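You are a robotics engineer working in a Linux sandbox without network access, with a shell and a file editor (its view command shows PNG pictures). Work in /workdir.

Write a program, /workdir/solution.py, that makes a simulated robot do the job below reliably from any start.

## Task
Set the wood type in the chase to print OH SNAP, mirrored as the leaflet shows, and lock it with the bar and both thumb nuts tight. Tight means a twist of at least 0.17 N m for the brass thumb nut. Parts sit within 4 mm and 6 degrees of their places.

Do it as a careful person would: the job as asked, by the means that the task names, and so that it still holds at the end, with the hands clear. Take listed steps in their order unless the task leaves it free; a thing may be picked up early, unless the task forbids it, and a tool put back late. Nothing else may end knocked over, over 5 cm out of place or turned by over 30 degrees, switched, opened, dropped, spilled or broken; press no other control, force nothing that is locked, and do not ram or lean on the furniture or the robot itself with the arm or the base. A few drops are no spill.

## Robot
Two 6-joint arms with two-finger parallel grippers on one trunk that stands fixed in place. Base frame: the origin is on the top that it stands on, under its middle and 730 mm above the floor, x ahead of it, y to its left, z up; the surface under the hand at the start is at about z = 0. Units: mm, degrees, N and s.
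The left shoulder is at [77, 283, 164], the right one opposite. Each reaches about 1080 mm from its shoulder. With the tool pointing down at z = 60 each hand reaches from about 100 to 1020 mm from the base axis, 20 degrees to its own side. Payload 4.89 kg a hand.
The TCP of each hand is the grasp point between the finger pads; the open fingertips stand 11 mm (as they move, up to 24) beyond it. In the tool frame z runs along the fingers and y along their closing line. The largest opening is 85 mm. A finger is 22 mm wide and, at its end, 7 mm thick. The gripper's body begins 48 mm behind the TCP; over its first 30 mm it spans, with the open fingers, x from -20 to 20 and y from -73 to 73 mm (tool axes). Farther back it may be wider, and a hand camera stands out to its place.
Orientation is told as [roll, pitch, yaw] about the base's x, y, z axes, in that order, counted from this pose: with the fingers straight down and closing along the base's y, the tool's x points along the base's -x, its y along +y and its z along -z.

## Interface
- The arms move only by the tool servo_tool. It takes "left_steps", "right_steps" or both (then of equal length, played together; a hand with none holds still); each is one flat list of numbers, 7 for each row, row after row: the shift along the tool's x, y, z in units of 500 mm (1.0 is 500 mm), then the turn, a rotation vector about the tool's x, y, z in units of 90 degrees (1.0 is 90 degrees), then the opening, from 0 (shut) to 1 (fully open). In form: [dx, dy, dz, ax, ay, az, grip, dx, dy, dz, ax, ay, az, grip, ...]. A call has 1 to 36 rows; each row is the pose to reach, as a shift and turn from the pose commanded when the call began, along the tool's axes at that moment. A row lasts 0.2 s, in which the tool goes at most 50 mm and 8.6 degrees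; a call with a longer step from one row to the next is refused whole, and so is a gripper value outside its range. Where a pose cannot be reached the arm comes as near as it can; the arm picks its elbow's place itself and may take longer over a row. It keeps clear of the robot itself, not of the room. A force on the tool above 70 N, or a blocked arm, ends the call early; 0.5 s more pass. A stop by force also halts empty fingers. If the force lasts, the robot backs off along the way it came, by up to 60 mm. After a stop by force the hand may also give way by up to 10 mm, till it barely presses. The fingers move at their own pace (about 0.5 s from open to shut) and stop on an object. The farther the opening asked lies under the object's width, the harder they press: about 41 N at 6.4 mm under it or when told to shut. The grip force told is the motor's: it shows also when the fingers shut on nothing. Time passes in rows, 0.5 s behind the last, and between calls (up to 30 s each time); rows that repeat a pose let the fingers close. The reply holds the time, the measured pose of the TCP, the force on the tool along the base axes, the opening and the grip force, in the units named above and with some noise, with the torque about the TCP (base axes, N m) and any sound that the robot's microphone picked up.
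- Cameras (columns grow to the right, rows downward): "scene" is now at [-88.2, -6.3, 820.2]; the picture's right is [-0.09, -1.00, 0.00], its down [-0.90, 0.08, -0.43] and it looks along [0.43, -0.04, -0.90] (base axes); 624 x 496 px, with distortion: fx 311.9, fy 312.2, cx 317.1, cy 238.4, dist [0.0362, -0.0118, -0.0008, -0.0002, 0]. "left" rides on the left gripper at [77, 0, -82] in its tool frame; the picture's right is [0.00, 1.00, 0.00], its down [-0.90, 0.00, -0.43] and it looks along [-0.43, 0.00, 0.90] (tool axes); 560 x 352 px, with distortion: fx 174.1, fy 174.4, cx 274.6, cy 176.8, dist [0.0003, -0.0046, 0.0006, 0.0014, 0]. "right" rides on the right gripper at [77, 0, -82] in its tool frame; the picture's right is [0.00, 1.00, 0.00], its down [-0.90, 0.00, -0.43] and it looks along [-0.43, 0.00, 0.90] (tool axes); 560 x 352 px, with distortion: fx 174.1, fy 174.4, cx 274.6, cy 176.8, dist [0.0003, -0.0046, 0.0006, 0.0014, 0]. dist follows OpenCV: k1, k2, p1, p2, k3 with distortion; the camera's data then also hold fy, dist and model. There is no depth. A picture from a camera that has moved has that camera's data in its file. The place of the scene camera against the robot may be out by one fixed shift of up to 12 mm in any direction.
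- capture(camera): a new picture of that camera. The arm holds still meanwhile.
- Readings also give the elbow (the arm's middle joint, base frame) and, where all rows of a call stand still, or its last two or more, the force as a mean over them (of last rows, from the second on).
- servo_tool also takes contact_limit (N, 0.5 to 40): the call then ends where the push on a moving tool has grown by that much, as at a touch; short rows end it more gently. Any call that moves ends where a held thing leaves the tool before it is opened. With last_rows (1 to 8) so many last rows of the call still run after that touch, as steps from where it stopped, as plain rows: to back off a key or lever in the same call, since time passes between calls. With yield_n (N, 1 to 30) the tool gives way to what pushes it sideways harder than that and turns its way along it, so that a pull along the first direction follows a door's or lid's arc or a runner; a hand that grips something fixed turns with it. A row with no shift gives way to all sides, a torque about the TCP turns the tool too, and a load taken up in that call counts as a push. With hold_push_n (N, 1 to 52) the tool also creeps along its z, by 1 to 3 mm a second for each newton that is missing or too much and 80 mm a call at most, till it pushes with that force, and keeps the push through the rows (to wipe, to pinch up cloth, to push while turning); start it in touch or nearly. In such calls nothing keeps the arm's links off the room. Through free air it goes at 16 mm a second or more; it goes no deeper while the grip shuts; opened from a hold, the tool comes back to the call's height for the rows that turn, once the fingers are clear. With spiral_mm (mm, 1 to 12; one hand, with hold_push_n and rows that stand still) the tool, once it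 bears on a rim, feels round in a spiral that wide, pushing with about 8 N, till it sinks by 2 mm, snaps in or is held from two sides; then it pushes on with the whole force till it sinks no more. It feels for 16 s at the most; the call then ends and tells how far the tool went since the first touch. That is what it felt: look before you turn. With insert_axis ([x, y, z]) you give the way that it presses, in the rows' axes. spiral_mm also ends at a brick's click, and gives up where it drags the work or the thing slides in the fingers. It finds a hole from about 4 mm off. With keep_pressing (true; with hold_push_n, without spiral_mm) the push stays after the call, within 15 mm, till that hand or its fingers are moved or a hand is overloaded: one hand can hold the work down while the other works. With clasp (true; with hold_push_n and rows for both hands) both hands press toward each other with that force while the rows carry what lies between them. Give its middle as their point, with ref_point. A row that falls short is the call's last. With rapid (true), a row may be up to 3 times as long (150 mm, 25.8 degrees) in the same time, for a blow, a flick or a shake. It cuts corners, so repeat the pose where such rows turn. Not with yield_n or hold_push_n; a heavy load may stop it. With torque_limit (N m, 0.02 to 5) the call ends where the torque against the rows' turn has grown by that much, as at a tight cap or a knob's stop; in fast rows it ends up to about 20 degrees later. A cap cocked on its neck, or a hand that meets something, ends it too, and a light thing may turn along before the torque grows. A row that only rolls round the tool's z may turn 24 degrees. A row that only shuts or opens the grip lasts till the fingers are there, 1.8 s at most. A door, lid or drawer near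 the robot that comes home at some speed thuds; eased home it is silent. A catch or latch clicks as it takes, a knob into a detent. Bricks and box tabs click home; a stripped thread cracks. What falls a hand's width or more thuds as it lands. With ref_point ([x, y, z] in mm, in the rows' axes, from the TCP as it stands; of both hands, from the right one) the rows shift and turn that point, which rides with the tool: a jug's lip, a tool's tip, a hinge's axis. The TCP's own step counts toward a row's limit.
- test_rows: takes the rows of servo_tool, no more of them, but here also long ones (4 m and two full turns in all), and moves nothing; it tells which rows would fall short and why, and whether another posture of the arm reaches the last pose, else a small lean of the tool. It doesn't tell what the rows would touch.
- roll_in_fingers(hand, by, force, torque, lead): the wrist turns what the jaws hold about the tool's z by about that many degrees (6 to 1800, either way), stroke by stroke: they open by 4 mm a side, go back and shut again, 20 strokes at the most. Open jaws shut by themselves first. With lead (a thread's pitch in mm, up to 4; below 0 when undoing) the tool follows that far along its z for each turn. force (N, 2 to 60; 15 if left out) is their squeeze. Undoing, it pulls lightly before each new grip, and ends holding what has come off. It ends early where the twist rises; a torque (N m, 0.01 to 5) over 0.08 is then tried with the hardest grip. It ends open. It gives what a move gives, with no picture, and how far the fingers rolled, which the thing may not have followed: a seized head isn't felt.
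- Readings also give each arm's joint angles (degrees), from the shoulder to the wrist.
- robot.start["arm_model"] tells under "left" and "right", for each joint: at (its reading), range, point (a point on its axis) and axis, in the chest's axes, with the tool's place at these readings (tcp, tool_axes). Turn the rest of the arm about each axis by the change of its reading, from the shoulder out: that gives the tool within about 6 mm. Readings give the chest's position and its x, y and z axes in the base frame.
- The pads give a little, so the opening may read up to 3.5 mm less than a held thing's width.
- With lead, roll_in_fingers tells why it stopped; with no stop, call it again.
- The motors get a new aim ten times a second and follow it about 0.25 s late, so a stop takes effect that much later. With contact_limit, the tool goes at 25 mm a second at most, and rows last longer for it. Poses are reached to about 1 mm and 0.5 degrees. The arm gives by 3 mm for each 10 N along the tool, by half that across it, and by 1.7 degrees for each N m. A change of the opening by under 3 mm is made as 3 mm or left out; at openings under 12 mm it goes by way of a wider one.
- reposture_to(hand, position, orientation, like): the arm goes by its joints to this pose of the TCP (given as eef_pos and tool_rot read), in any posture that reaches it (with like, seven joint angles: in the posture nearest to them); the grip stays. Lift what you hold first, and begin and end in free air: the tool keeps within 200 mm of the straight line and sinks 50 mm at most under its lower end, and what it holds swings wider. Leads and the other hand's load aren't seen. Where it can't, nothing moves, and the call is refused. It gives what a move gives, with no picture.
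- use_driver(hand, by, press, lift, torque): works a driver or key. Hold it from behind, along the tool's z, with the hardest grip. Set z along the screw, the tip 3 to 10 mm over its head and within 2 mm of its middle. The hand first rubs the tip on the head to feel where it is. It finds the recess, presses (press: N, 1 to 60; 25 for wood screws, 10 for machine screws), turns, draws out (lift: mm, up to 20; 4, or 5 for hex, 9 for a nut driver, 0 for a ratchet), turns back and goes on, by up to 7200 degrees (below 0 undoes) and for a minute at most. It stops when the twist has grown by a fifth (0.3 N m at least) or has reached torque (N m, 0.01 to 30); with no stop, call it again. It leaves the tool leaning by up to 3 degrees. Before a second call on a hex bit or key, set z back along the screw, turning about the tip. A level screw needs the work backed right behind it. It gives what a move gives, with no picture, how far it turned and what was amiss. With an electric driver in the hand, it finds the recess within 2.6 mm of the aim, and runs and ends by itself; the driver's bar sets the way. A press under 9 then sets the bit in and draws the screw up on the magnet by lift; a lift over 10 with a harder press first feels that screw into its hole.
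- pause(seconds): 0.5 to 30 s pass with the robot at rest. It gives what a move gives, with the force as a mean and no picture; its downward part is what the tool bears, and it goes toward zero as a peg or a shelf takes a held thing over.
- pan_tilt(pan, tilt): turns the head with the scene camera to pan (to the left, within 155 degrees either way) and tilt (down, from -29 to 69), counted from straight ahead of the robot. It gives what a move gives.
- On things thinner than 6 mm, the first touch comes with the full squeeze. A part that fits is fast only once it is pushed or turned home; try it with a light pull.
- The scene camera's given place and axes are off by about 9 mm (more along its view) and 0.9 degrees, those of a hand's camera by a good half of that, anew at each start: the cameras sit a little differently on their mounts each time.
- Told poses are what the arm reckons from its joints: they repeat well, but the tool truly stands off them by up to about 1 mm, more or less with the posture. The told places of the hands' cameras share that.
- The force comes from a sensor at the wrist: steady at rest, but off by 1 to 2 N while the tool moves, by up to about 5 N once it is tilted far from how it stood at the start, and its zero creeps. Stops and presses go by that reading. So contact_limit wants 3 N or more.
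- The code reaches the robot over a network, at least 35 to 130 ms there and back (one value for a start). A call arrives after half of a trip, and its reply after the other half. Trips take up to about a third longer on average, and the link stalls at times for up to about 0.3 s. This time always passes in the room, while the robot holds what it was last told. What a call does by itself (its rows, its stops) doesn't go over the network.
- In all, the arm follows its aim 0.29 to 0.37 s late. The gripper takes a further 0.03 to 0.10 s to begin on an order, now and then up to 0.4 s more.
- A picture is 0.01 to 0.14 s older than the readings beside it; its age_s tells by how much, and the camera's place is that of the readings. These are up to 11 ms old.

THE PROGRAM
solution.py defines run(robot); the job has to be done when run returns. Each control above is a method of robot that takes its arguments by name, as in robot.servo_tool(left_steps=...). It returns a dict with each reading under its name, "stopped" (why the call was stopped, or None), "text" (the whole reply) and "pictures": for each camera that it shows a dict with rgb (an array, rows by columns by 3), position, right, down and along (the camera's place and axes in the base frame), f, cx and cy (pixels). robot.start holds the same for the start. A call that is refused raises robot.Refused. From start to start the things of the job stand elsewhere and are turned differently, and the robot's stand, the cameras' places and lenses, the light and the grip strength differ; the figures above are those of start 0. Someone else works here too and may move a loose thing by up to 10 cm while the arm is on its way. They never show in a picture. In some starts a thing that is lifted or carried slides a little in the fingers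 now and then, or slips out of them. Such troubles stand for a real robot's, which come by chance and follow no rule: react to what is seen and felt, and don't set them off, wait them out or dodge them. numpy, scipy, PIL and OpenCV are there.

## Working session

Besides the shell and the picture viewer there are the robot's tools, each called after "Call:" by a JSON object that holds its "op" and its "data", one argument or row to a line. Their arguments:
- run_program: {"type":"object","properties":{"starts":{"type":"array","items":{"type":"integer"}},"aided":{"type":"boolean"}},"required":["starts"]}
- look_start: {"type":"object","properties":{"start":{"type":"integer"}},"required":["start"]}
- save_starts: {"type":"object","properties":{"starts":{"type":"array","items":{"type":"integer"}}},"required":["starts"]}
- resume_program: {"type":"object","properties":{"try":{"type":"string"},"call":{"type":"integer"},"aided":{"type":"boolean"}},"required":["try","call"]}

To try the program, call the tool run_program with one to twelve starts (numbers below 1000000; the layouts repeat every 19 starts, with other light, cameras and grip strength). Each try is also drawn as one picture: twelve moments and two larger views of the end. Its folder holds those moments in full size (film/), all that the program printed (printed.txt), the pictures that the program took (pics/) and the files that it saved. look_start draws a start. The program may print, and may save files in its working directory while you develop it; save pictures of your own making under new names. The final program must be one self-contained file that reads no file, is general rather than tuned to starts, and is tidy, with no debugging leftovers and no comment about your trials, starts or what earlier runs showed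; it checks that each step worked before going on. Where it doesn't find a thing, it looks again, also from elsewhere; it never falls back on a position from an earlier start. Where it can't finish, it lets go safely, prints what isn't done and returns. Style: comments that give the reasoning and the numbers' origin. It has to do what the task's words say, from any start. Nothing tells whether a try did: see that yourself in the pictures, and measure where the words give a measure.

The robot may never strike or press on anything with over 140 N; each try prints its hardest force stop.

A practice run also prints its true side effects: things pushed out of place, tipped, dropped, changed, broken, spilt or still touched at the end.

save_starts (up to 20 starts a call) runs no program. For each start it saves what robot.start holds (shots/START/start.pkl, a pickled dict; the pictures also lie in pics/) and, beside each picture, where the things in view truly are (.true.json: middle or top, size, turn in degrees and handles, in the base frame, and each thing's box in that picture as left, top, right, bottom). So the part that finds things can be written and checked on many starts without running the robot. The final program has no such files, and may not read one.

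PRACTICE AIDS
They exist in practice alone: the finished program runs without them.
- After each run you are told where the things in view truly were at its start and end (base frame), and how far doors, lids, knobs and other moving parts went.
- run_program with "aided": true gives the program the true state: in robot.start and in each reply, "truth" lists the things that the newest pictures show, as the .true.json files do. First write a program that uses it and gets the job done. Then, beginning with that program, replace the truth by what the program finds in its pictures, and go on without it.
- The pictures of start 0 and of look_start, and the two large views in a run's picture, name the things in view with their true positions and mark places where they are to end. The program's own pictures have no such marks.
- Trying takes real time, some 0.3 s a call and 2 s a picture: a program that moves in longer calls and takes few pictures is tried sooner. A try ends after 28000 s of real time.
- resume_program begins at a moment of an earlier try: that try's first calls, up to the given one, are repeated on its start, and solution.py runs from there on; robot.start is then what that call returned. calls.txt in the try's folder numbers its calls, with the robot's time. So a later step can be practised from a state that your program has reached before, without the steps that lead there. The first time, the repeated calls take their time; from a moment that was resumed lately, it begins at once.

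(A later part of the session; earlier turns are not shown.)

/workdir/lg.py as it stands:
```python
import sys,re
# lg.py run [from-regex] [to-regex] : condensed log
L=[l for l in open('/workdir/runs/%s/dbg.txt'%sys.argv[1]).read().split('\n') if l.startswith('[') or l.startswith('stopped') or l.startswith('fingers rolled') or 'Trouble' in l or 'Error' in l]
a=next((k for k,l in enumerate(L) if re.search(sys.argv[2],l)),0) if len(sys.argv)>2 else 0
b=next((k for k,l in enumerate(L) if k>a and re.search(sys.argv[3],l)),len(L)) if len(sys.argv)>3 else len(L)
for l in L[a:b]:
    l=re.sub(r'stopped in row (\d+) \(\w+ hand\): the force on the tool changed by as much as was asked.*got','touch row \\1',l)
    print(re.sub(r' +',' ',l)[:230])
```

```bash
cd /workdir; cp solution.py v/sol_017.py; python lg.py 017_start192 "step bar" "step nut" 2>/dev/null | grep -v "CHECK [^b]" | cut -c1-170 | head -40; python lg.py 017_start208 2>/dev/null | grep -B1 "SETBACK" | cut -c1-170
```

```text
[724] == step bar cpu 120
[730] inspect 2 bar [164. 58. 6.] tilt 0 sure 1 score 259 lead 140 share 0.74 match 1.00 | bar d [-0.8 -0.3 -0. ] tilt 0
[737] chase 0.73 [-0.44 -0.65 -0.12] 0.13
[737] == step bar cpu 121
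[746] hover left bar [164. 59. 6.] tilt 0 sure 1 score 289 lead 0 share 0.91 match 1.00 | bar d [-0.7 -0.6 -0. ] tilt 0
[749] gripped 21.90 22.00 [0.1 0.3 0.2]
[753] in hand bar share [0.34 0.23] shift [ 0.53 -0.06 -0.22] turn [ 0. -0.53 -0.08] grip [ 0.29 0.06 24.27]
[755] in hand bar share [0.43 0.22] shift [0.09 0. 0.28] turn [-0. 0.86 -0.06] grip [ 0.01 0.06 24.55]
[755] chase 0.84 [-0.51 0.37 -0.04] -0.46
[757] down bar (0, 0) met True height 19.23 low 17.41 [-0.5 0.3 -1.5] spare [0. 0. 0.] home [0. 0. 0.]
[760] in hand bar share [0.43 0.34] shift [-0.47 0.15 -0.11] turn [0.01 0.69 0.04] grip [-0.75 -0.09 24.43]
[760] chase 0.83 [ 0.13 -0.09 -0.06] 0.02
[762] down bar (0, 0) met False height 17.97 low 17.53 [-0.5 -0.1 2.4] spare [0. 0. 0.] home [0. 0. 0.]
[766] chase 0.76 [-0.19 -0.06 -0.03] 0.04
[766] CHECK bar 0.24 -26.71 [ 0.38 0.37 -1.61] [ 0.01 0.83 -0.14] 1.00
[772] chase 0.76 [-0.16 0. 0.09] -0.10
[772] CHECK bar 0.30 -25.94 [ 0.56 -0.43 2.88] [-0.09 1.64 -0.86] 1.00
[778] SETBACK the bar does not sit in its place
[778] == step bar cpu 123
[784] inspect 2 bar [311. 10. 14.] tilt 1 sure 1 score 90 lead 41 share 0.48 match 1.00 | WRONG N d [ 38.7 -12.2 18.9] tilt 0
[790] chase 0.74 [0.2 0.09 0.14] 0.08
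[790] CHECK bar 0.33 -23.64 [-0.75 -0.61 3.09] [-0.13 1.61 -0.8 ] 1.00
[804] dragged bar [-19.32 5.18 0. ] [-19.32 5.18 0. ] [1.2 2.3 7.4]
[807] == step bar cpu 128
[813] inspect 2 None
[880] board [345. 20. 11.] [ 0. 0. -90.]
[880] survey bar [273. 94. 17.] tilt 0 sure 0 score 318 lead 248 share 0.81 match 1.00 | bar d [ 0.2 -1.6 -0.1] tilt 180
[880] survey T [260. 266. 23.] tilt 0 sure 1 score 120 lead 33 share 0.77 match 0.93 | T d [-0. -1.2 -0.2] tilt 0
[880] survey E [ 345. -230. 23.] tilt 0 sure 1 score 119 lead 20 share 0.65 match 0.87 | E d [-0.1 -0.3 -0. ] tilt 0
[880] survey nut [ 321. -361. 16.] tilt 0 sure 1 score 61 lead 33 share 0.63 match 1.00 | nut d [-0.7 0.1 0. ] tilt 0
[880] survey nut [ 468. -203. 16.] tilt 0 sure 1 score 71 lead 58 share 0.65 match 1.00 | nut d [-1.2 -0.6 -0.1] tilt 0
[889] inspect 2 bar [273. 93. 17.] tilt 0 sure 1 score 310 lead 119 share 0.75 match 1.00 | bar d [ 0.1 -0.8 -0.2] tilt 180
[896] chase 0.78 [ 0.41 -0.18 -0.06] 0.45
[896] == step bar cpu 142
[904] hover left bar [273. 93. 17.] tilt 0 sure 1 score 322 lead 0 share 0.91 match 1.00 | bar d [ 0.4 -1.2 -0.4] tilt 180
[907] gripped 21.90 22.00 [-1. 0.2 0.7]
[911] in hand bar share [0.81 0.65] shift [0.12 0.29 0.16] turn [ 0.01 -0.05 0.03] grip [-0.21 -0.29 24.26]
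[913] in hand bar share [0.86 0.86] shift [-0.3 0. -0.07] turn [-0. 0.2 -0. ] grip [-0.59 -0.29 24.19]
[913] chase 0.75 [-0.3 0.08 -0.05] -0.54
[915] down bar (0, 0) met False height 17.75 low 17.77 [ 0. 0.1 -1.6] spare [0. 0. 0.] home [0. 0. 0.]
[309] hover left N [209. 99. 23.] tilt 0 sure 1 score 92 lead 0 share 0.74 match 0.49 | N d [-0.3 0.3 0.5] tilt 0
[309] SETBACK the N is not where it was
--
[435] hover right P [188. -55. 19.] tilt 29 sure 1 score -89 lead 0 share 0.29 match 0.28 | WRONG bar d [ 52.3 -25.4 -1.7] tilt 0
[435] SETBACK the P is not where it was
```

```bash
cd /workdir && ls && wc -l src/*.py
```

```text
ba.pkl
ba2.pkl
build.sh
dev1.py
dev_collect.py
dev_head.py
dev_rec.py
dl.py
dv.py
ed.py
kin0.py
lg.py
lib0.py
mkres.py
mont.py
mounts.pkl
pics
probes.pkl
runs
shots
sim.py
solution.py
src
start0
t1.py
t10.py
t11.py
t12.py
t13.py
t14.py
t15.py
t16.py
t17.py
t18.py
t19.py
t2.py
t20.py
t21.py
t22.py
t23.py
t24.py
t25.py
t26.py
t2b.py
t3.py
t30.py
t31.py
t32.py
t33.py
t34.py
t35.py
t36.py
t4.py
t5.py
t6.py
t7.py
t8.py
t9.py
tr.py
v
x1.py
x2.py
x3.py
x4.py
   77 src/a_head.py
  159 src/b_robot.py
  110 src/c_hand.py
  256 src/d_vision.py
  132 src/e_parts.py
  284 src/f_find.py
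  344 src/g_cell.py
  532 src/h_job.py
 1894 total
```

```bash
cd /workdir && cat src/h_job.py
```

```text
# ------------------------------------------------------------------- the work

HOVER = 42                                 # the hand waits this far back from a grip
STEEPEST = 57                              # greatest lean of the tool
# How far past a part's middle the fingertips reach when it is set.  On a block they
# stay 13 mm over its foot, just clear of rails and spacer; on the bar they hold the
# upper half, because the type behind it stops them while the bar is high on the studs.
PAST = {'spacer': 3.5, 'bar': 0.0, 'nut': 2.5, **dict.fromkeys(TYPE, -1.5)}
# The 22 mm fingers keep to the free side of a block, off its neighbour.
ASIDE_OF = {**dict.fromkeys(TYPE, -1.5), 'snowflake': 0, '!': -5}
TIGHT = 0.17                               # N m, as the task asks
PITCH, THREAD = 1.0, 5.8                   # M6; a nut's thread takes hold this far over its seat


def twins(thing):
    """The poses of a thing that cannot be told apart."""
    turns = range(0, 360, 10) if thing.name == 'nut' else (0, 180) if thing.name in HALF_TURN_ALIKE else (0,)
    T = thing.pose @ pose(turn=180 * X * (thing.name not in TYPE and thing.pose[2, 2] < 0))     # either face may be up
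    return [T @ pose(turn=turn * Z) for turn in turns]


def grip_pose(shape, closing, approach, along, past):
    """The tool's pose in a part's axes."""
    width = 2 * shape.half @ np.abs(closing)
    return frame(np.cross(closing, approach), closing, approach, along * X + approach * (past - fingertip(width)))


def width_in(shape, grip):
    return 2 * shape.half @ np.abs(grip[:3, 1])


def setting_grips(shape):
    """(cost, grip) for the grips from above in which a part can go into the chase."""
    offsets = (0, -12, 12) if shape.half[0] > 30 else (0,)
    return [(abs(x), grip_pose(shape, s * Y, -Z, x + ASIDE_OF.get(shape.name, 0), PAST[shape.name]))
            for s in (1, -1) for x in offsets]


def all_grips(shape):
    """(cost, grip) across any pair of faces, from any side, deep or shallow."""
    long = shape.half[0] > 30
    for closing in (Y, -Y, Z, -Z, X, -X)[:6 if shape.name in TYPE else 4]:
        on_letter = shape.name in TYPE and closing[2] != 0
        for turn in range(0, 360, 15):
            approach = pose(turn=turn * closing)[:3, :3] @ (-Y if closing[2] else -Z)
            top = np.abs(approach) @ np.minimum(shape.half, 17)         # how much of it lies before its middle
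            if shape.name == 'nut':        # being round, it meets the pads only on a line through its middle
                top = 12 if closing[2] else 5 * abs(approach[2])
            for past, x in itertools.product((3.5, 0, -4), (0, -20, 20, -40, 40) if long else (0,)):
                if top + past > 4.5 and not (long and abs(approach[0]) > 0.6):
                    yield 40 * on_letter + 2 * (3.5 - past) + abs(x) / 2, grip_pose(shape, closing, approach, x, past)


def release(T):
    """How far the jaws open to let go: only a little if one of them lies under the thing."""
    return 4 if abs(T[2, 1]) > 0.5 else 9


def ways_to_rest(shape):
    """(cost, turn) for setting a part aside: upright if the grip allows.  A strip that stands on
    its side cannot be turned flat in one grip; let go 38 degrees short of flat, it falls flat."""
    if shape.name in TYPE:
        return [(0, 0 * X), (80, 90 * X), (80, -90 * X), (80, 90 * Y), (80, -90 * Y), (160, 180 * X)]
    return [(cost, (flat + s * turn) * X) for cost, turn in ((0, 0), (40, 38), (80, 90))
            for flat in (0, 180) for s in (1, -1)]


def awkwardness(spots, boxes):
    """Grows near other things, and within 380 mm of an arm's foot, where the arm is in its own way."""
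    cramped = sum(np.maximum(0, 380 - norm(spots - [BASE[0], s * BASE[1], 0])) for s in (1, -1))
    return cramped / 4 - box_gaps(spots, boxes)


class Job(Cell):
    """Picks the parts and sets them."""

    audited = True                         # False while what is set may have been disturbed
    setbacks = 0                           # in a row

    def opening_for(self, hand, thing, T, width):
        """The widest of a few openings with which the hand can come in to a pose, or None."""
        way = np.array([T @ pose(-back * Z) for back in (0, 10, 25, HOVER)])
        boxes = self.boxes(but=thing)
        if room_gaps(hand.side, way[:1], hand_points(round(width)), boxes)[0] > 1:
            for spare, room in ((18, 5), (12, 1.5), (8, 1.5)):
                points = hand_points(round(width + spare))
                sides = room_gaps(hand.side, way, points + [0, 0, 1.5 - room], boxes).min()
                if sides > room - 0.5 and room_gaps(hand.side, way, points, boxes).min() > 1:
                    return width + spare
        return None

    def reach(self, hand, poses):
        """The room that an arm has at each of some grip poses, and at its waiting pose."""
        rooms = self.parkings(hand, np.vstack([poses, poses @ pose(-HOVER * Z)]))[1]
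        return np.minimum(rooms[:, :len(poses)], rooms[:, len(poses):]).max(0)

    def choices(self, poses, costs, hands):
        """Go through (hand, number of a pose), the cheapest first.  Tight, twisted and far reaches cost extra,
        and so does what was tried before, so that a failure is not repeated for ever."""
        ranked, known = [], len(self.tried)
        for hand in hands if len(poses) else ():
            room = self.reach(hand, poses)
            total = (costs + 1.5 * (EASY_ROOM - room) + 30 * self.staleness(hand, poses) + 3 * (hand.heading is not None)
                     + np.abs(posture(hand.side, poses)[0][:, 5]) / 30 - SIDES[hand.side] * poses[:, 1, 3] / 20)
            ranked += [(total[k], hand, k) for k in np.nonzero(room > SELF_ROOM)[0]]
        for _, hand, k in sorted(ranked, key=lambda choice: choice[0]):
            if not self.staleness(hand, poses[k:k + 1], since=known)[0]:
                yield hand, k

    def pick_choices(self, thing, grips):
        """Go through (cost, pose of the thing, grip, ...), with a hand that can take it so and its opening."""
        poses = np.array([grip[1] @ grip[2] for grip in grips])
        for hand, k in self.choices(poses, np.array([grip[0] for grip in grips]), self.hands):
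            opening = self.opening_for(hand, thing, poses[k], width_in(thing.shape, grips[k][2]))
            if opening:
                yield (hand, opening, *grips[k][1:])

    def rests(self, thing, turn):
        """Poses in which a thing, turned as asked, stands free on the board and is easy to take again."""
        boxes = self.boxes(but=thing)[2:]
        spots = apply(self.board.pose, grid(range(-340, 341, 20), range(-90, 111, 20), [12]))
        spots = spots[np.argsort(norm(spots - thing.at) / 30 + awkwardness(spots, boxes))[:60:4]]
        rests = np.array([pose(spot, yaw * Z) @ pose(turn=turn) for spot in spots for yaw in range(0, 360, 30)])
        rests[:, 2, 3] = BOARD_TOP + thing.shape.depth(rests)
        rests = rests[box_gaps(apply(rests, thing.shape.edges[:, :3]), boxes).min(1) > 20]
        down = -pose(turn=turn)[2, :3]
        if thing.name in TYPE and abs(down[2]) < 0.5 and len(rests):
            # From its side it is stood up in a grip that slants at its letter.
            grips = [rests @ grip_pose(thing.shape, s * np.cross(down, Z), unit(down - Z), 0, 0) for s in (1, -1)]
            rests = rests[np.any([(self.reach(hand, T) >= EASY_ROOM) & (room_gaps(hand.side, T, hand_points(50), boxes) > 15)
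                                  & (room_gaps(hand.side, T @ pose(-HOVER * Z), hand_points(50), boxes) > 15)
                                  for hand in self.hands for T in grips], 0)]
        return rests

    def aside_poses(self, hand, thing, grip, rests):
        """Tool poses in which a thing so gripped comes to one of these rests, which come best first."""
        boxes, width = self.boxes(but=thing), round(width_in(thing.shape, grip))
        poses = rests @ grip
        for _, k in self.choices(poses, np.arange(len(poses)) / 5, [hand]):
            way = np.array([poses[k], shifted(poses[k], 35 * Z), poses[k] @ pose(-HOVER * Z)])
            hands = hand_points(width), hand_points(width + release(poses[k]))
            if min(room_gaps(hand.side, way, points, boxes[:2]).min() for points in hands) < -1:
                return                     # the hand would meet the board, here as anywhere
            if room_gaps(hand.side, way, hands[1], boxes[2:]).min() > 10:
                yield poses[k]

    def fetch(self, thing, place):
        """Take hold of a thing in a grip with which it can go straight to its place.  Returns the hand, or None."""
        goal = self.chase.pose @ place
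        grips = [(cost, T, grip) for T in twins(thing) for cost, grip in setting_grips(thing.shape)
                 if thing.sure and angle(T[:3, 2], Z) < 45]
        for hand, opening, T, grip in itertools.islice(self.pick_choices(thing, grips), 6):
            if self.reach(hand, (goal @ grip)[None])[0] > SELF_ROOM and self.pick(hand, thing, T, grip, opening):
                return hand
        return None

    def bring_out(self, thing):
        """Take a thing in whatever grip there is, and put it where it is easier to take."""
        grips = []
        for T, (cost, grip) in itertools.product(twins(thing)[:18 if thing.name == 'nut' else 1:2], all_grips(thing.shape)):
            if angle((T @ grip)[:3, 2], -Z) < STEEPEST and abs((T @ grip)[2, 1]) < 0.6:
                for rest_cost, turn in ways_to_rest(thing.shape):
                    leans = angle(np.array([T[:3], pose(turn=turn)[:3]]) @ grip[:, 2], -Z)
                    if leans[1] < STEEPEST:
                        grips.append((cost + rest_cost + (leans ** 2).sum() / 150, T, grip, turn))
        tries, rests = 0, functools.cache(lambda *turn: self.rests(thing, turn))
        for hand, opening, T, grip, turn in itertools.islice(self.pick_choices(thing, grips), 150):
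            if next(self.aside_poses(hand, thing, grip, rests(*turn)), None) is not None:
                log('aside', thing.name, hand.side, turn, 'lean', angle((T @ grip)[:3, 2], -Z), 'grip', grip[:3, 1], grip[:3, 2], grip[:3, 3], 'opening', opening)  # dbg
                if self.pick(hand, thing, T, grip, opening):
                    self.lift(hand, hand.aim @ pose(-HOVER * Z))
                    return self.set_aside(hand, turn)
                tries += 1
                if tries == 8:
                    break
        self.drag(thing)

    def drag(self, thing):
        """Where no grip fits, press the shut fingertips on a thing and draw it to a freer spot close by."""
        thing.doubt()
        boxes, height = self.boxes(but=thing), thing.shape.depth(thing.pose) * Z
        foot, outline = thing.at - height, apply(thing.pose, thing.shape.edges[:, :3])
        walls = [(T, half) for T, half in boxes if T[2, 3] + np.abs(T[2, :3]) @ half > foot[2] + 3]
        ways = np.array([length * pose(turn=turn * Z)[:3, 0] for turn, length in grid(range(0, 360, 15), (20, 40))])
        gaps = np.array([box_gaps(outline + t * ways[:, None], walls).min(1) for t in np.linspace(0, 1, 6)])
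        ways = ways[(gaps.min(0) > np.minimum(gaps[0], 2) - 1) & (box_gaps(foot + ways, boxes) < 3)]
        leans = np.array([0 * X] + [lean * axis for lean in (-45, -25, 25, 45) for axis in (X, Y)]).repeat(12, 0)
        poses = np.array([tool_pose(thing.at + height, 30 * k, lean) for k, lean in enumerate(leans)]) @ pose(-fingertip(0) * Z)
        for way in ways[np.argsort(awkwardness(thing.at + ways, walls) + norm(ways) / 10)[:4]]:
            for hand, k in self.choices(poses, norm(leans), self.hands):
                path = np.array([shifted(poses[k], 8 * Z * (k > 11) + t * way) for t in (0, 0.5, 1)])
                if room_gaps(hand.side, path, hand_points(0), boxes).min() < 1.5 or self.reach(hand, path).min() <= SELF_ROOM:
                    continue
                self.tried.append((hand, poses[k]))
                if self.go(hand, shifted(poses[k], HOVER * Z), path):
                    hand.grip(0)
                    hand.move(shifted(path[0], 8 * Z), step=5, contact_limit=6)
                    if hand.feel(shifted(poses[k], -5 * Z)):
                        hand.move(shifted(hand.aim, -1.5 * Z))          # the arm's give makes that 5 N
                        start = hand.aim
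                        hand.move(shifted(start, way), step=3, contact_limit=10)
                        log('dragged', thing.name, way, (hand.aim - start)[:3, 3], hand.force)  # dbg
                        thing.pose = shifted(thing.pose, (hand.aim - start)[:3, 3] * [1, 1, 0])
                    hand.move(shifted(hand.aim, 20 * Z), step=5)
                    return self.draw_back(hand)
        raise Setback('no grip on the %s was found' % thing.name)

    def pick(self, hand, thing, T, grip, opening):
        """Take a last look from just above, and grip.  False if the hand cannot get there."""
        self.tried.append((hand, T @ grip))
        if not (self.go(hand, T @ grip @ pose(-HOVER * Z), [T @ grip])
                and hand.can_play(blend(hand.side, hand.aim, [T @ grip], 10))):
            return False
        hand.grip(opening)
        views = [self.look(hand)]
        thing.pose = T
        nudge(thing, views, grid(range(-8, 9, 2), range(-8, 9, 2), [0]), np.outer((-6, -3, 0, 3, 6), Z))
        share = fit(thing, views, (3, 3, 0.5, 0.7, 0.7, 3), (3, 2, 1.5, 1.5), self.boxes(but=thing)[3:])
        thing.score = edge_score(thing, views)  # dbg
        thing.share, thing.match, thing.lead = share, letter_match(thing, views), 0  # dbg
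        report('hover ' + hand.side, thing)  # dbg
        was_read = thing.sure
        thing.doubt()                      # till it is safely in the hand
        if share < 0.3 or edge_score(thing, views) < 5 or (was_read and letter_match(thing, views) < 0.5):
            thing.pose = T
            raise Setback('the %s is not where it was' % thing.name)
        goal, width = thing.pose @ grip, width_in(thing.shape, grip)
        hand.move(goal @ pose(-22 * Z)) or hand.move(goal, step=2.5, contact_limit=6)
        if norm(hand.aim[:3, 3] - goal[:3, 3]) > 2.5:
            raise Setback('the fingers met something beside the %s' % thing.name)
        hand.grip(width - 10)
        log('gripped', hand.gap, width, hand.force)  # dbg
        # The pads give up to 3.5 mm; an unread block may be of another width than thought.
        if not -4.5 < hand.gap - width < 1.5 + 4 * (not was_read):
            hand.grip(opening)
            raise Setback('the %s was not gripped' % thing.name)
        self.loose.remove(thing)
        # The jaws have centred it and turned it square to them.
        grasp = inv(hand.told) @ thing.pose
        squaring = np.degrees(np.cross(grasp[:3, :3] @ grip[:3, 1], Y))
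        hand.held, hand.grasp = thing, pose(grasp[:3, 3] * [1, 0, 1], squaring) @ shifted(grasp, -grasp[:3, 3])
        return True

    def lift(self, hand, goal):
        """Raise the held thing, first drawing it out from under an arm's foot.  One that is caught
< truncated lines 246-248 >
...[:3, 3] - COLUMNS) * [1, 1, 0]).T @ np.maximum(0, 15 - column_gaps(apply(start, hand.load())))
        stops = [shifted(start, away + 6 * Z)] * int(away.any()) + [shifted(goal, away)]
        if any(hand.move(stop, step=5, contact_limit=6) for stop in stops):
            hand.move(start, step=2.5, contact_limit=6)
            self.let_go(hand)
            raise Setback('the %s did not come up' % name)

    def sight(self, hand):
        """Measure how the part sits in the fingers, where it may have slid or swung."""
        thing, axes = hand.held, hand.told[:3, :3]
        if not hand.holds():
            raise Setback('the %s slipped out' % thing.name)
        views = [self.look(hand, 0)]
        thing.pose = hand.told @ hand.grasp
        slid = Thing(thing.shape, thing.pose)
        nudge(slid, views, grid(range(-9, 10), [0], range(-2, 7, 2)) @ axes.T, np.outer(range(-24, 25, 3), axes[:, 1]))
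        shares = [fit(guess, views, (2, 0.3, 1.2, 0.2, 2.5, 0.2), (3, 2, 1.5, 1.5, 1.5), axes=axes) for guess in (thing, slid)]
        if shares[1] > shares[0] + 0.1:    # the type below can pass for its edges, so the case must be clear
            thing.pose = slid.pose
        share = np.array(shares)  # dbg
        was = hand.grasp  # dbg
        hand.grasp = inv(hand.told) @ thing.pose
        log('in hand', thing.name, 'share', share, 'shift', hand.grasp[:3, 3] - was[:3, 3], 'turn', turn_of(hand.grasp @ inv(was)), 'grip', inv(hand.grasp)[:3, 3])  # dbg
        return views

    def draw_back(self, hand):
        """Back off along the fingers, then open them wide to clear the camera's view."""
        hand.move(hand.aim @ pose(-HOVER * Z), step=8)
        for opening in (FULL_GAP, 60):
            if room_gaps(hand.side, hand.aim[None], hand_points(opening), self.boxes())[0] > 5:
                return hand.grip(opening)

    def let_go(self, hand):
        """Open and draw back; the thing is listed as loose till it is checked."""
        thing, width = hand.held, max(hand.held_width(), hand.gap - 9)
        thing.pose, hand.held = hand.told @ hand.grasp, None
        self.loose.append(thing)
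        hand.grip(width + release(hand.aim))
        self.draw_back(hand)

    def set_aside(self, hand, turn=None):
        """Put the held thing down on a free spot of the board."""
        thing = hand.held
        self.sight(hand)
        grip = inv(hand.grasp)
        for rest in [turn] * (turn is not None) + [rest for _, rest in ways_to_rest(thing.shape)]:
            if angle(pose(turn=rest)[:3, :3] @ grip[:3, 2], -Z) < STEEPEST + 8:
                for T in itertools.islice(self.aside_poses(hand, thing, grip, self.rests(thing, rest)), 4):
                    self.tried.append((hand, T))
                    if self.go(hand, shifted(T, 35 * Z), [T]):
                        hand.move(shifted(T, 8 * Z), step=5, contact_limit=8) or hand.feel(shifted(T, -1 * Z))
                        log('put aside', rest, hand.told[:3, 3], hand.force)  # dbg
                        return self.let_go(hand)
        raise Trouble('there is no room to put the %s down' % thing.name)

    def play_in_line(self, thing, place):
        """Shifts from a block's place at which to lower it, with room to spare, and at which to leave
        it, up against its right neighbour and the spacer.  The last of a line goes in the middle."""
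        (x, y), left, right = place[:2, 3], -POCKET, POCKET
        for other in self.fixed:
            u, v, _ = apply(inv(self.chase.pose), other.at[None])[0]
            if other.name in TYPE and abs(v - y) < 10:
                left = max(left, u + other.shape.half[0]) if u < x else left
                right = min(right, u - other.shape.half[0]) if u > x else right
        middle, snug = (left + right) / 2 - x, right - thing.shape.half[0] - x
        return (np.array([max(middle, snug - 2.2), -1.2 * (y < 0), 0]),
                np.array([max(middle, min(0, snug - 0.2)), 0.3 * (y < 0), 0]))

    def height(self, hand, place):
        """Of the held part over its place."""
        return (inv(self.chase.pose) @ hand.aim @ hand.grasp)[2, 3] - place[2, 3]

    def seat(self, hand, place):
        """Lower the held part into its place; where it meets something, look again and shift a little."""
        thing = hand.held
        name, foot = thing.name, place[2, 3] - thing.shape.half[2]
        rise = (RAIL if name == 'spacer' else 2 * FACE) + 4 - foot      # clears all that is round it
        spare, home = self.play_in_line(thing, place) if name in TYPE else (0 * Z, 0 * Z)

        def tool(shift):
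            return self.chase.pose @ shifted(place, shift) @ inv(hand.grasp)

        height = functools.partial(self.height, hand, place)
        self.lift(hand, hand.aim @ pose(-HOVER * Z))
        if not self.go(hand, tool(spare + (rise + 12) * Z), [tool(spare)]):
            raise Setback('there is no way to the chase with the %s' % name)
        for shift in ((0, 0), (0, 0), (-0.8, 0), (0.8, 0), (0, -0.8), (0, 0.8)):
            # A part that has slid in the fingers may hang lower than is thought, so look from higher first.
            if height() > rise + 6:
                self.sight(hand)
            if angle(tool(spare)[:3, 2], -Z) > 10:
                break
            hand.move(tool(spare + rise * Z))
            self.follow_chase(self.sight(hand), [thing])
            way = spare + [*shift, 0]
            tip = inv(self.chase.pose) @ tool(way) @ [0, 0, fingertip(hand.gap), 1]
            # How low to go, and how high a touch still shows it to be in: the bar stops where the
            # fingers would meet the type and slides the rest; the nut rests where its thread starts.
            low = {'bar': 2 * FACE + 0.7 - tip[2], 'nut': THREAD - 1.5, 'spacer': -1}.get(name, 1.2)
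            high = {'bar': low + 1.5, 'nut': THREAD + 2}.get(name, 5)
            hand.move(tool(way + (rise - 1.5) * Z))
            met = hand.feel(tool(way + low * Z))
            log('down', name, shift, 'met', met, 'height', height(), 'low', low, hand.force, 'spare', spare, 'home', home)  # dbg
            if height() < high:
                if name in TYPE:
                    hand.move(tool(home + (way - spare) * (home == spare) + (height() + 0.5 * met) * Z), step=1)
                    hand.feel(shifted(hand.aim, -(height() + 1.2) * Z))
                return
            hand.move(shifted(hand.aim, (rise - height()) * Z))
        raise Setback('the %s did not go in' % name)

    def twist(self, hand):
        """The twist that the nut stands, felt degree by degree up to a little over what is asked."""
        hand.grip(hand.held_width() - 10)
        start, rest = hand.aim, hand.torque[2]
        for turn in range(1, 7):
            hand.play([start @ pose(turn=turn * Z)] * 3)
            twist = hand.torque[2] - rest
            if twist > TIGHT + 0.04:       # the sensor's noise is about 0.01 N m
                break
        hand.grip(hand.held_width() + 9)
        log('twist', turn, twist)  # dbg
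        return twist

    def screw(self, hand, place):
        """Run the nut down the stud and tighten it; one that binds or spins is backed off again."""
        height = functools.partial(self.height, hand, place)
        for _ in range(6):                 # six turns are needed, and one call gives three at most
            stopped = hand.roll(360 * np.clip(height() + 1.5, 1, 4) / PITCH, force=15, torque=1.45 * TIGHT, lead=PITCH)
            # The hand sinks faster than the nut; fingertips that rubbed on the bar would feign a twist.
            hand.move(shifted(hand.aim, max(0, -height()) * Z))
            if stopped and height() > THREAD - 2:
                break
            if stopped and self.twist(hand) > TIGHT + 0.04:
                return
        for _ in range(4):
            if hand.roll(-1440, force=40, lead=-PITCH) or height() > THREAD + 1:
                break
        if hand.holds():
            hand.grip(hand.held_width() - 10)
        raise Setback('the nut did not run down its stud')

    def sits(self, thing, place, views):
        """Whether the views show a thing in its place, with a margin on the 4 mm and 6 degrees allowed."""
        goal = self.chase.pose @ place
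        seen = Thing(thing.shape, goal)
        share = fit(seen, views, (2, 2, 2, 1.2, 1.2, 3), (4, 3, 2, 1.5, 1.5),
                    [other.box() for other in self.fixed if other is not thing])
        off = inv(goal) @ seen.pose
        log('CHECK', thing.name, share, edge_score(seen, views), off[:3, 3], turn_of(off), letter_match(seen, views))  # dbg
        if share > 0.45 and norm(off[:3, 3]) < 3 and norm(turn_of(off)) < 4.5 and not letter_match(seen, views) < 0.6:
            thing.pose = seen.pose
            return True
        return False

    def count_as_set(self, thing, place):
        self.loose.remove(thing)
        self.fixed.append(thing)
        thing.sure, thing.place = True, place

    def check(self, thing, place, views):
        """Count a loose thing as set if it sits in its place in these views, or else in two more."""
        for _ in range(2):
            if views:
                self.follow_chase(views, [thing])
                if self.sits(thing, place, views):
                    self.count_as_set(thing, place)
                    return True
            views = self.views_of((self.chase.pose @ place)[:3, 3], 2)
        return False

    def audit(self):
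        """Look over all that is set; what has been knocked out of its place counts as loose again."""
        views = self.views_of(self.chase.at, 2)
        self.follow_chase(views)
        names = [thing.name for thing in self.fixed]
        # The spacer is hidden among the type, and bar and nuts cannot stir once a nut is tight.
        held_fast = {'spacer'} if len(names) > 1 else set()
        held_fast |= {'bar', 'nut'} if 'nut' in names else set()
        for thing in [thing for thing in self.fixed if thing.name not in held_fast]:
            if not (self.sits(thing, thing.place, views) or self.sits(thing, thing.place, self.views_of(thing.at, 2))):
                self.fixed.remove(thing)
                self.loose.append(thing)
                self.inspect(thing)
        self.audited = True

    def recover(self):
        """Free the hands after a setback."""
        for hand in self.hands:
            if hand.held:
                hand.grip(hand.opening)    # gives empty fingers time to shut
                if hand.holds():
                    self.lift(hand, shifted(hand.aim, max(0, 105 - hand.aim[2, 3]) * Z))
                    self.set_aside(hand)
                else:                      # look for it first right under where it was lost
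                    thing = hand.held
                    self.let_go(hand)
                    self.audited &= not self.chase.covers(thing.at, 30 + thing.shape.half[0])
                    thing.pose[2, 3] = BOARD_TOP + thing.shape.half[2]
                    self.find_dropped(thing)
            elif hand.heading is None and self.room(hand, hand.aim[None])[0] < 8:
                self.draw_back(hand)

    def on_stud(self, thing, place):
        """Whether a thing is a nut that has got as far as the thread of this place's stud."""
        off = thing.at - (self.chase.pose @ place)[:3, 3]
        return thing.name == 'nut' and norm(off[:2]) < 4 and off[2] < THREAD + 2

    def lock(self, hand, place):
        """Tighten the held nut.  That it stands the twist at its seat's height proves more than a picture could."""
        nut = hand.held
        self.screw(hand, place)
        self.let_go(hand)
        self.count_as_set(nut, place)

    def advance(self, name, place):
        """Do the next thing that brings a part nearer to its place."""
        thing = self.locate(name)
        strays = [other for other in [thing] + self.loose
                  if self.chase.covers(other.at, 0) and (other.sure or other.score > 30)]
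        begun = [other for other in strays if self.on_stud(other, place)]
        if begun:                          # pulling at it would lift the chase, so go on with it
            nut, seat = begun[0], self.chase.pose @ place
            nut.pose, nut.sure = shifted(seat, (nut.at - seat[:3, 3]) * Z), True
            hand = self.fetch(nut, place)
            if hand:
                self.lock(hand, place)
        elif strays:                       # what lies in the chase but not in its place has to come out first
            self.audited = False
            if strays[0] is not thing or name == 'nut' or not self.check(thing, place, []):
                self.bring_out(max(strays, key=lambda stray: stray.at[2]))
        elif not self.audited:
            self.audit()
        elif self.setbacks % 4 == 3:       # perhaps it only lies badly
            self.drag(thing)
        else:
            hand = self.fetch(thing, place)
            if hand is None:
                return self.bring_out(thing)
            self.seat(hand, place)
            if name == 'nut':
                self.lock(hand, place)
            else:
                self.let_go(hand)
                if not self.check(thing, place, [self.look(hand)]):
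                    raise Setback('the %s does not sit in its place' % name)
            # All the type is proofed once more before it is locked, and again at the end.
            self.audited = name != '!' and bool(self.left_to_do())

    def left_to_do(self):
        return [(name, place) for name, place in STEPS if not any(thing.place is place for thing in self.fixed)]

    def work(self):
        self.wake()
        self.survey(first=True)
        attempts = collections.Counter()
        while self.left_to_do() or not self.audited:
            name, place = (self.left_to_do() or STEPS[-1:])[0]
            attempts[id(place)] += 1
            if attempts[id(place)] > 20:
                raise Trouble('the %s could not be set' % name)
            try:
                self.recover()
                mark('step ' + name, self)  # dbg
                self.advance(name, place) if self.left_to_do() else self.audit()
                self.setbacks = 0
            except (Setback, self.robot.Refused) as setback:
                print('Trying again:', setback)
                self.surveyed, self.setbacks = False, self.setbacks + 1
                log('SETBACK', setback)  # dbg

    def rest(self):
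        """Put down whatever is still held and take both hands away."""
        for tidy in (self.recover, self.recover, *[functools.partial(self.park, hand) for hand in 2 * self.hands]):
            with contextlib.suppress(Setback, Trouble, self.robot.Refused):
                tidy()


def run(robot):
    job = Job(robot)
    try:
        job.work()
    except (Trouble, Setback, robot.Refused) as trouble:
        print('Stopped, because %s. Not done: %s.' % (trouble, ', '.join(name for name, _ in job.left_to_do())))
    job.rest()
```

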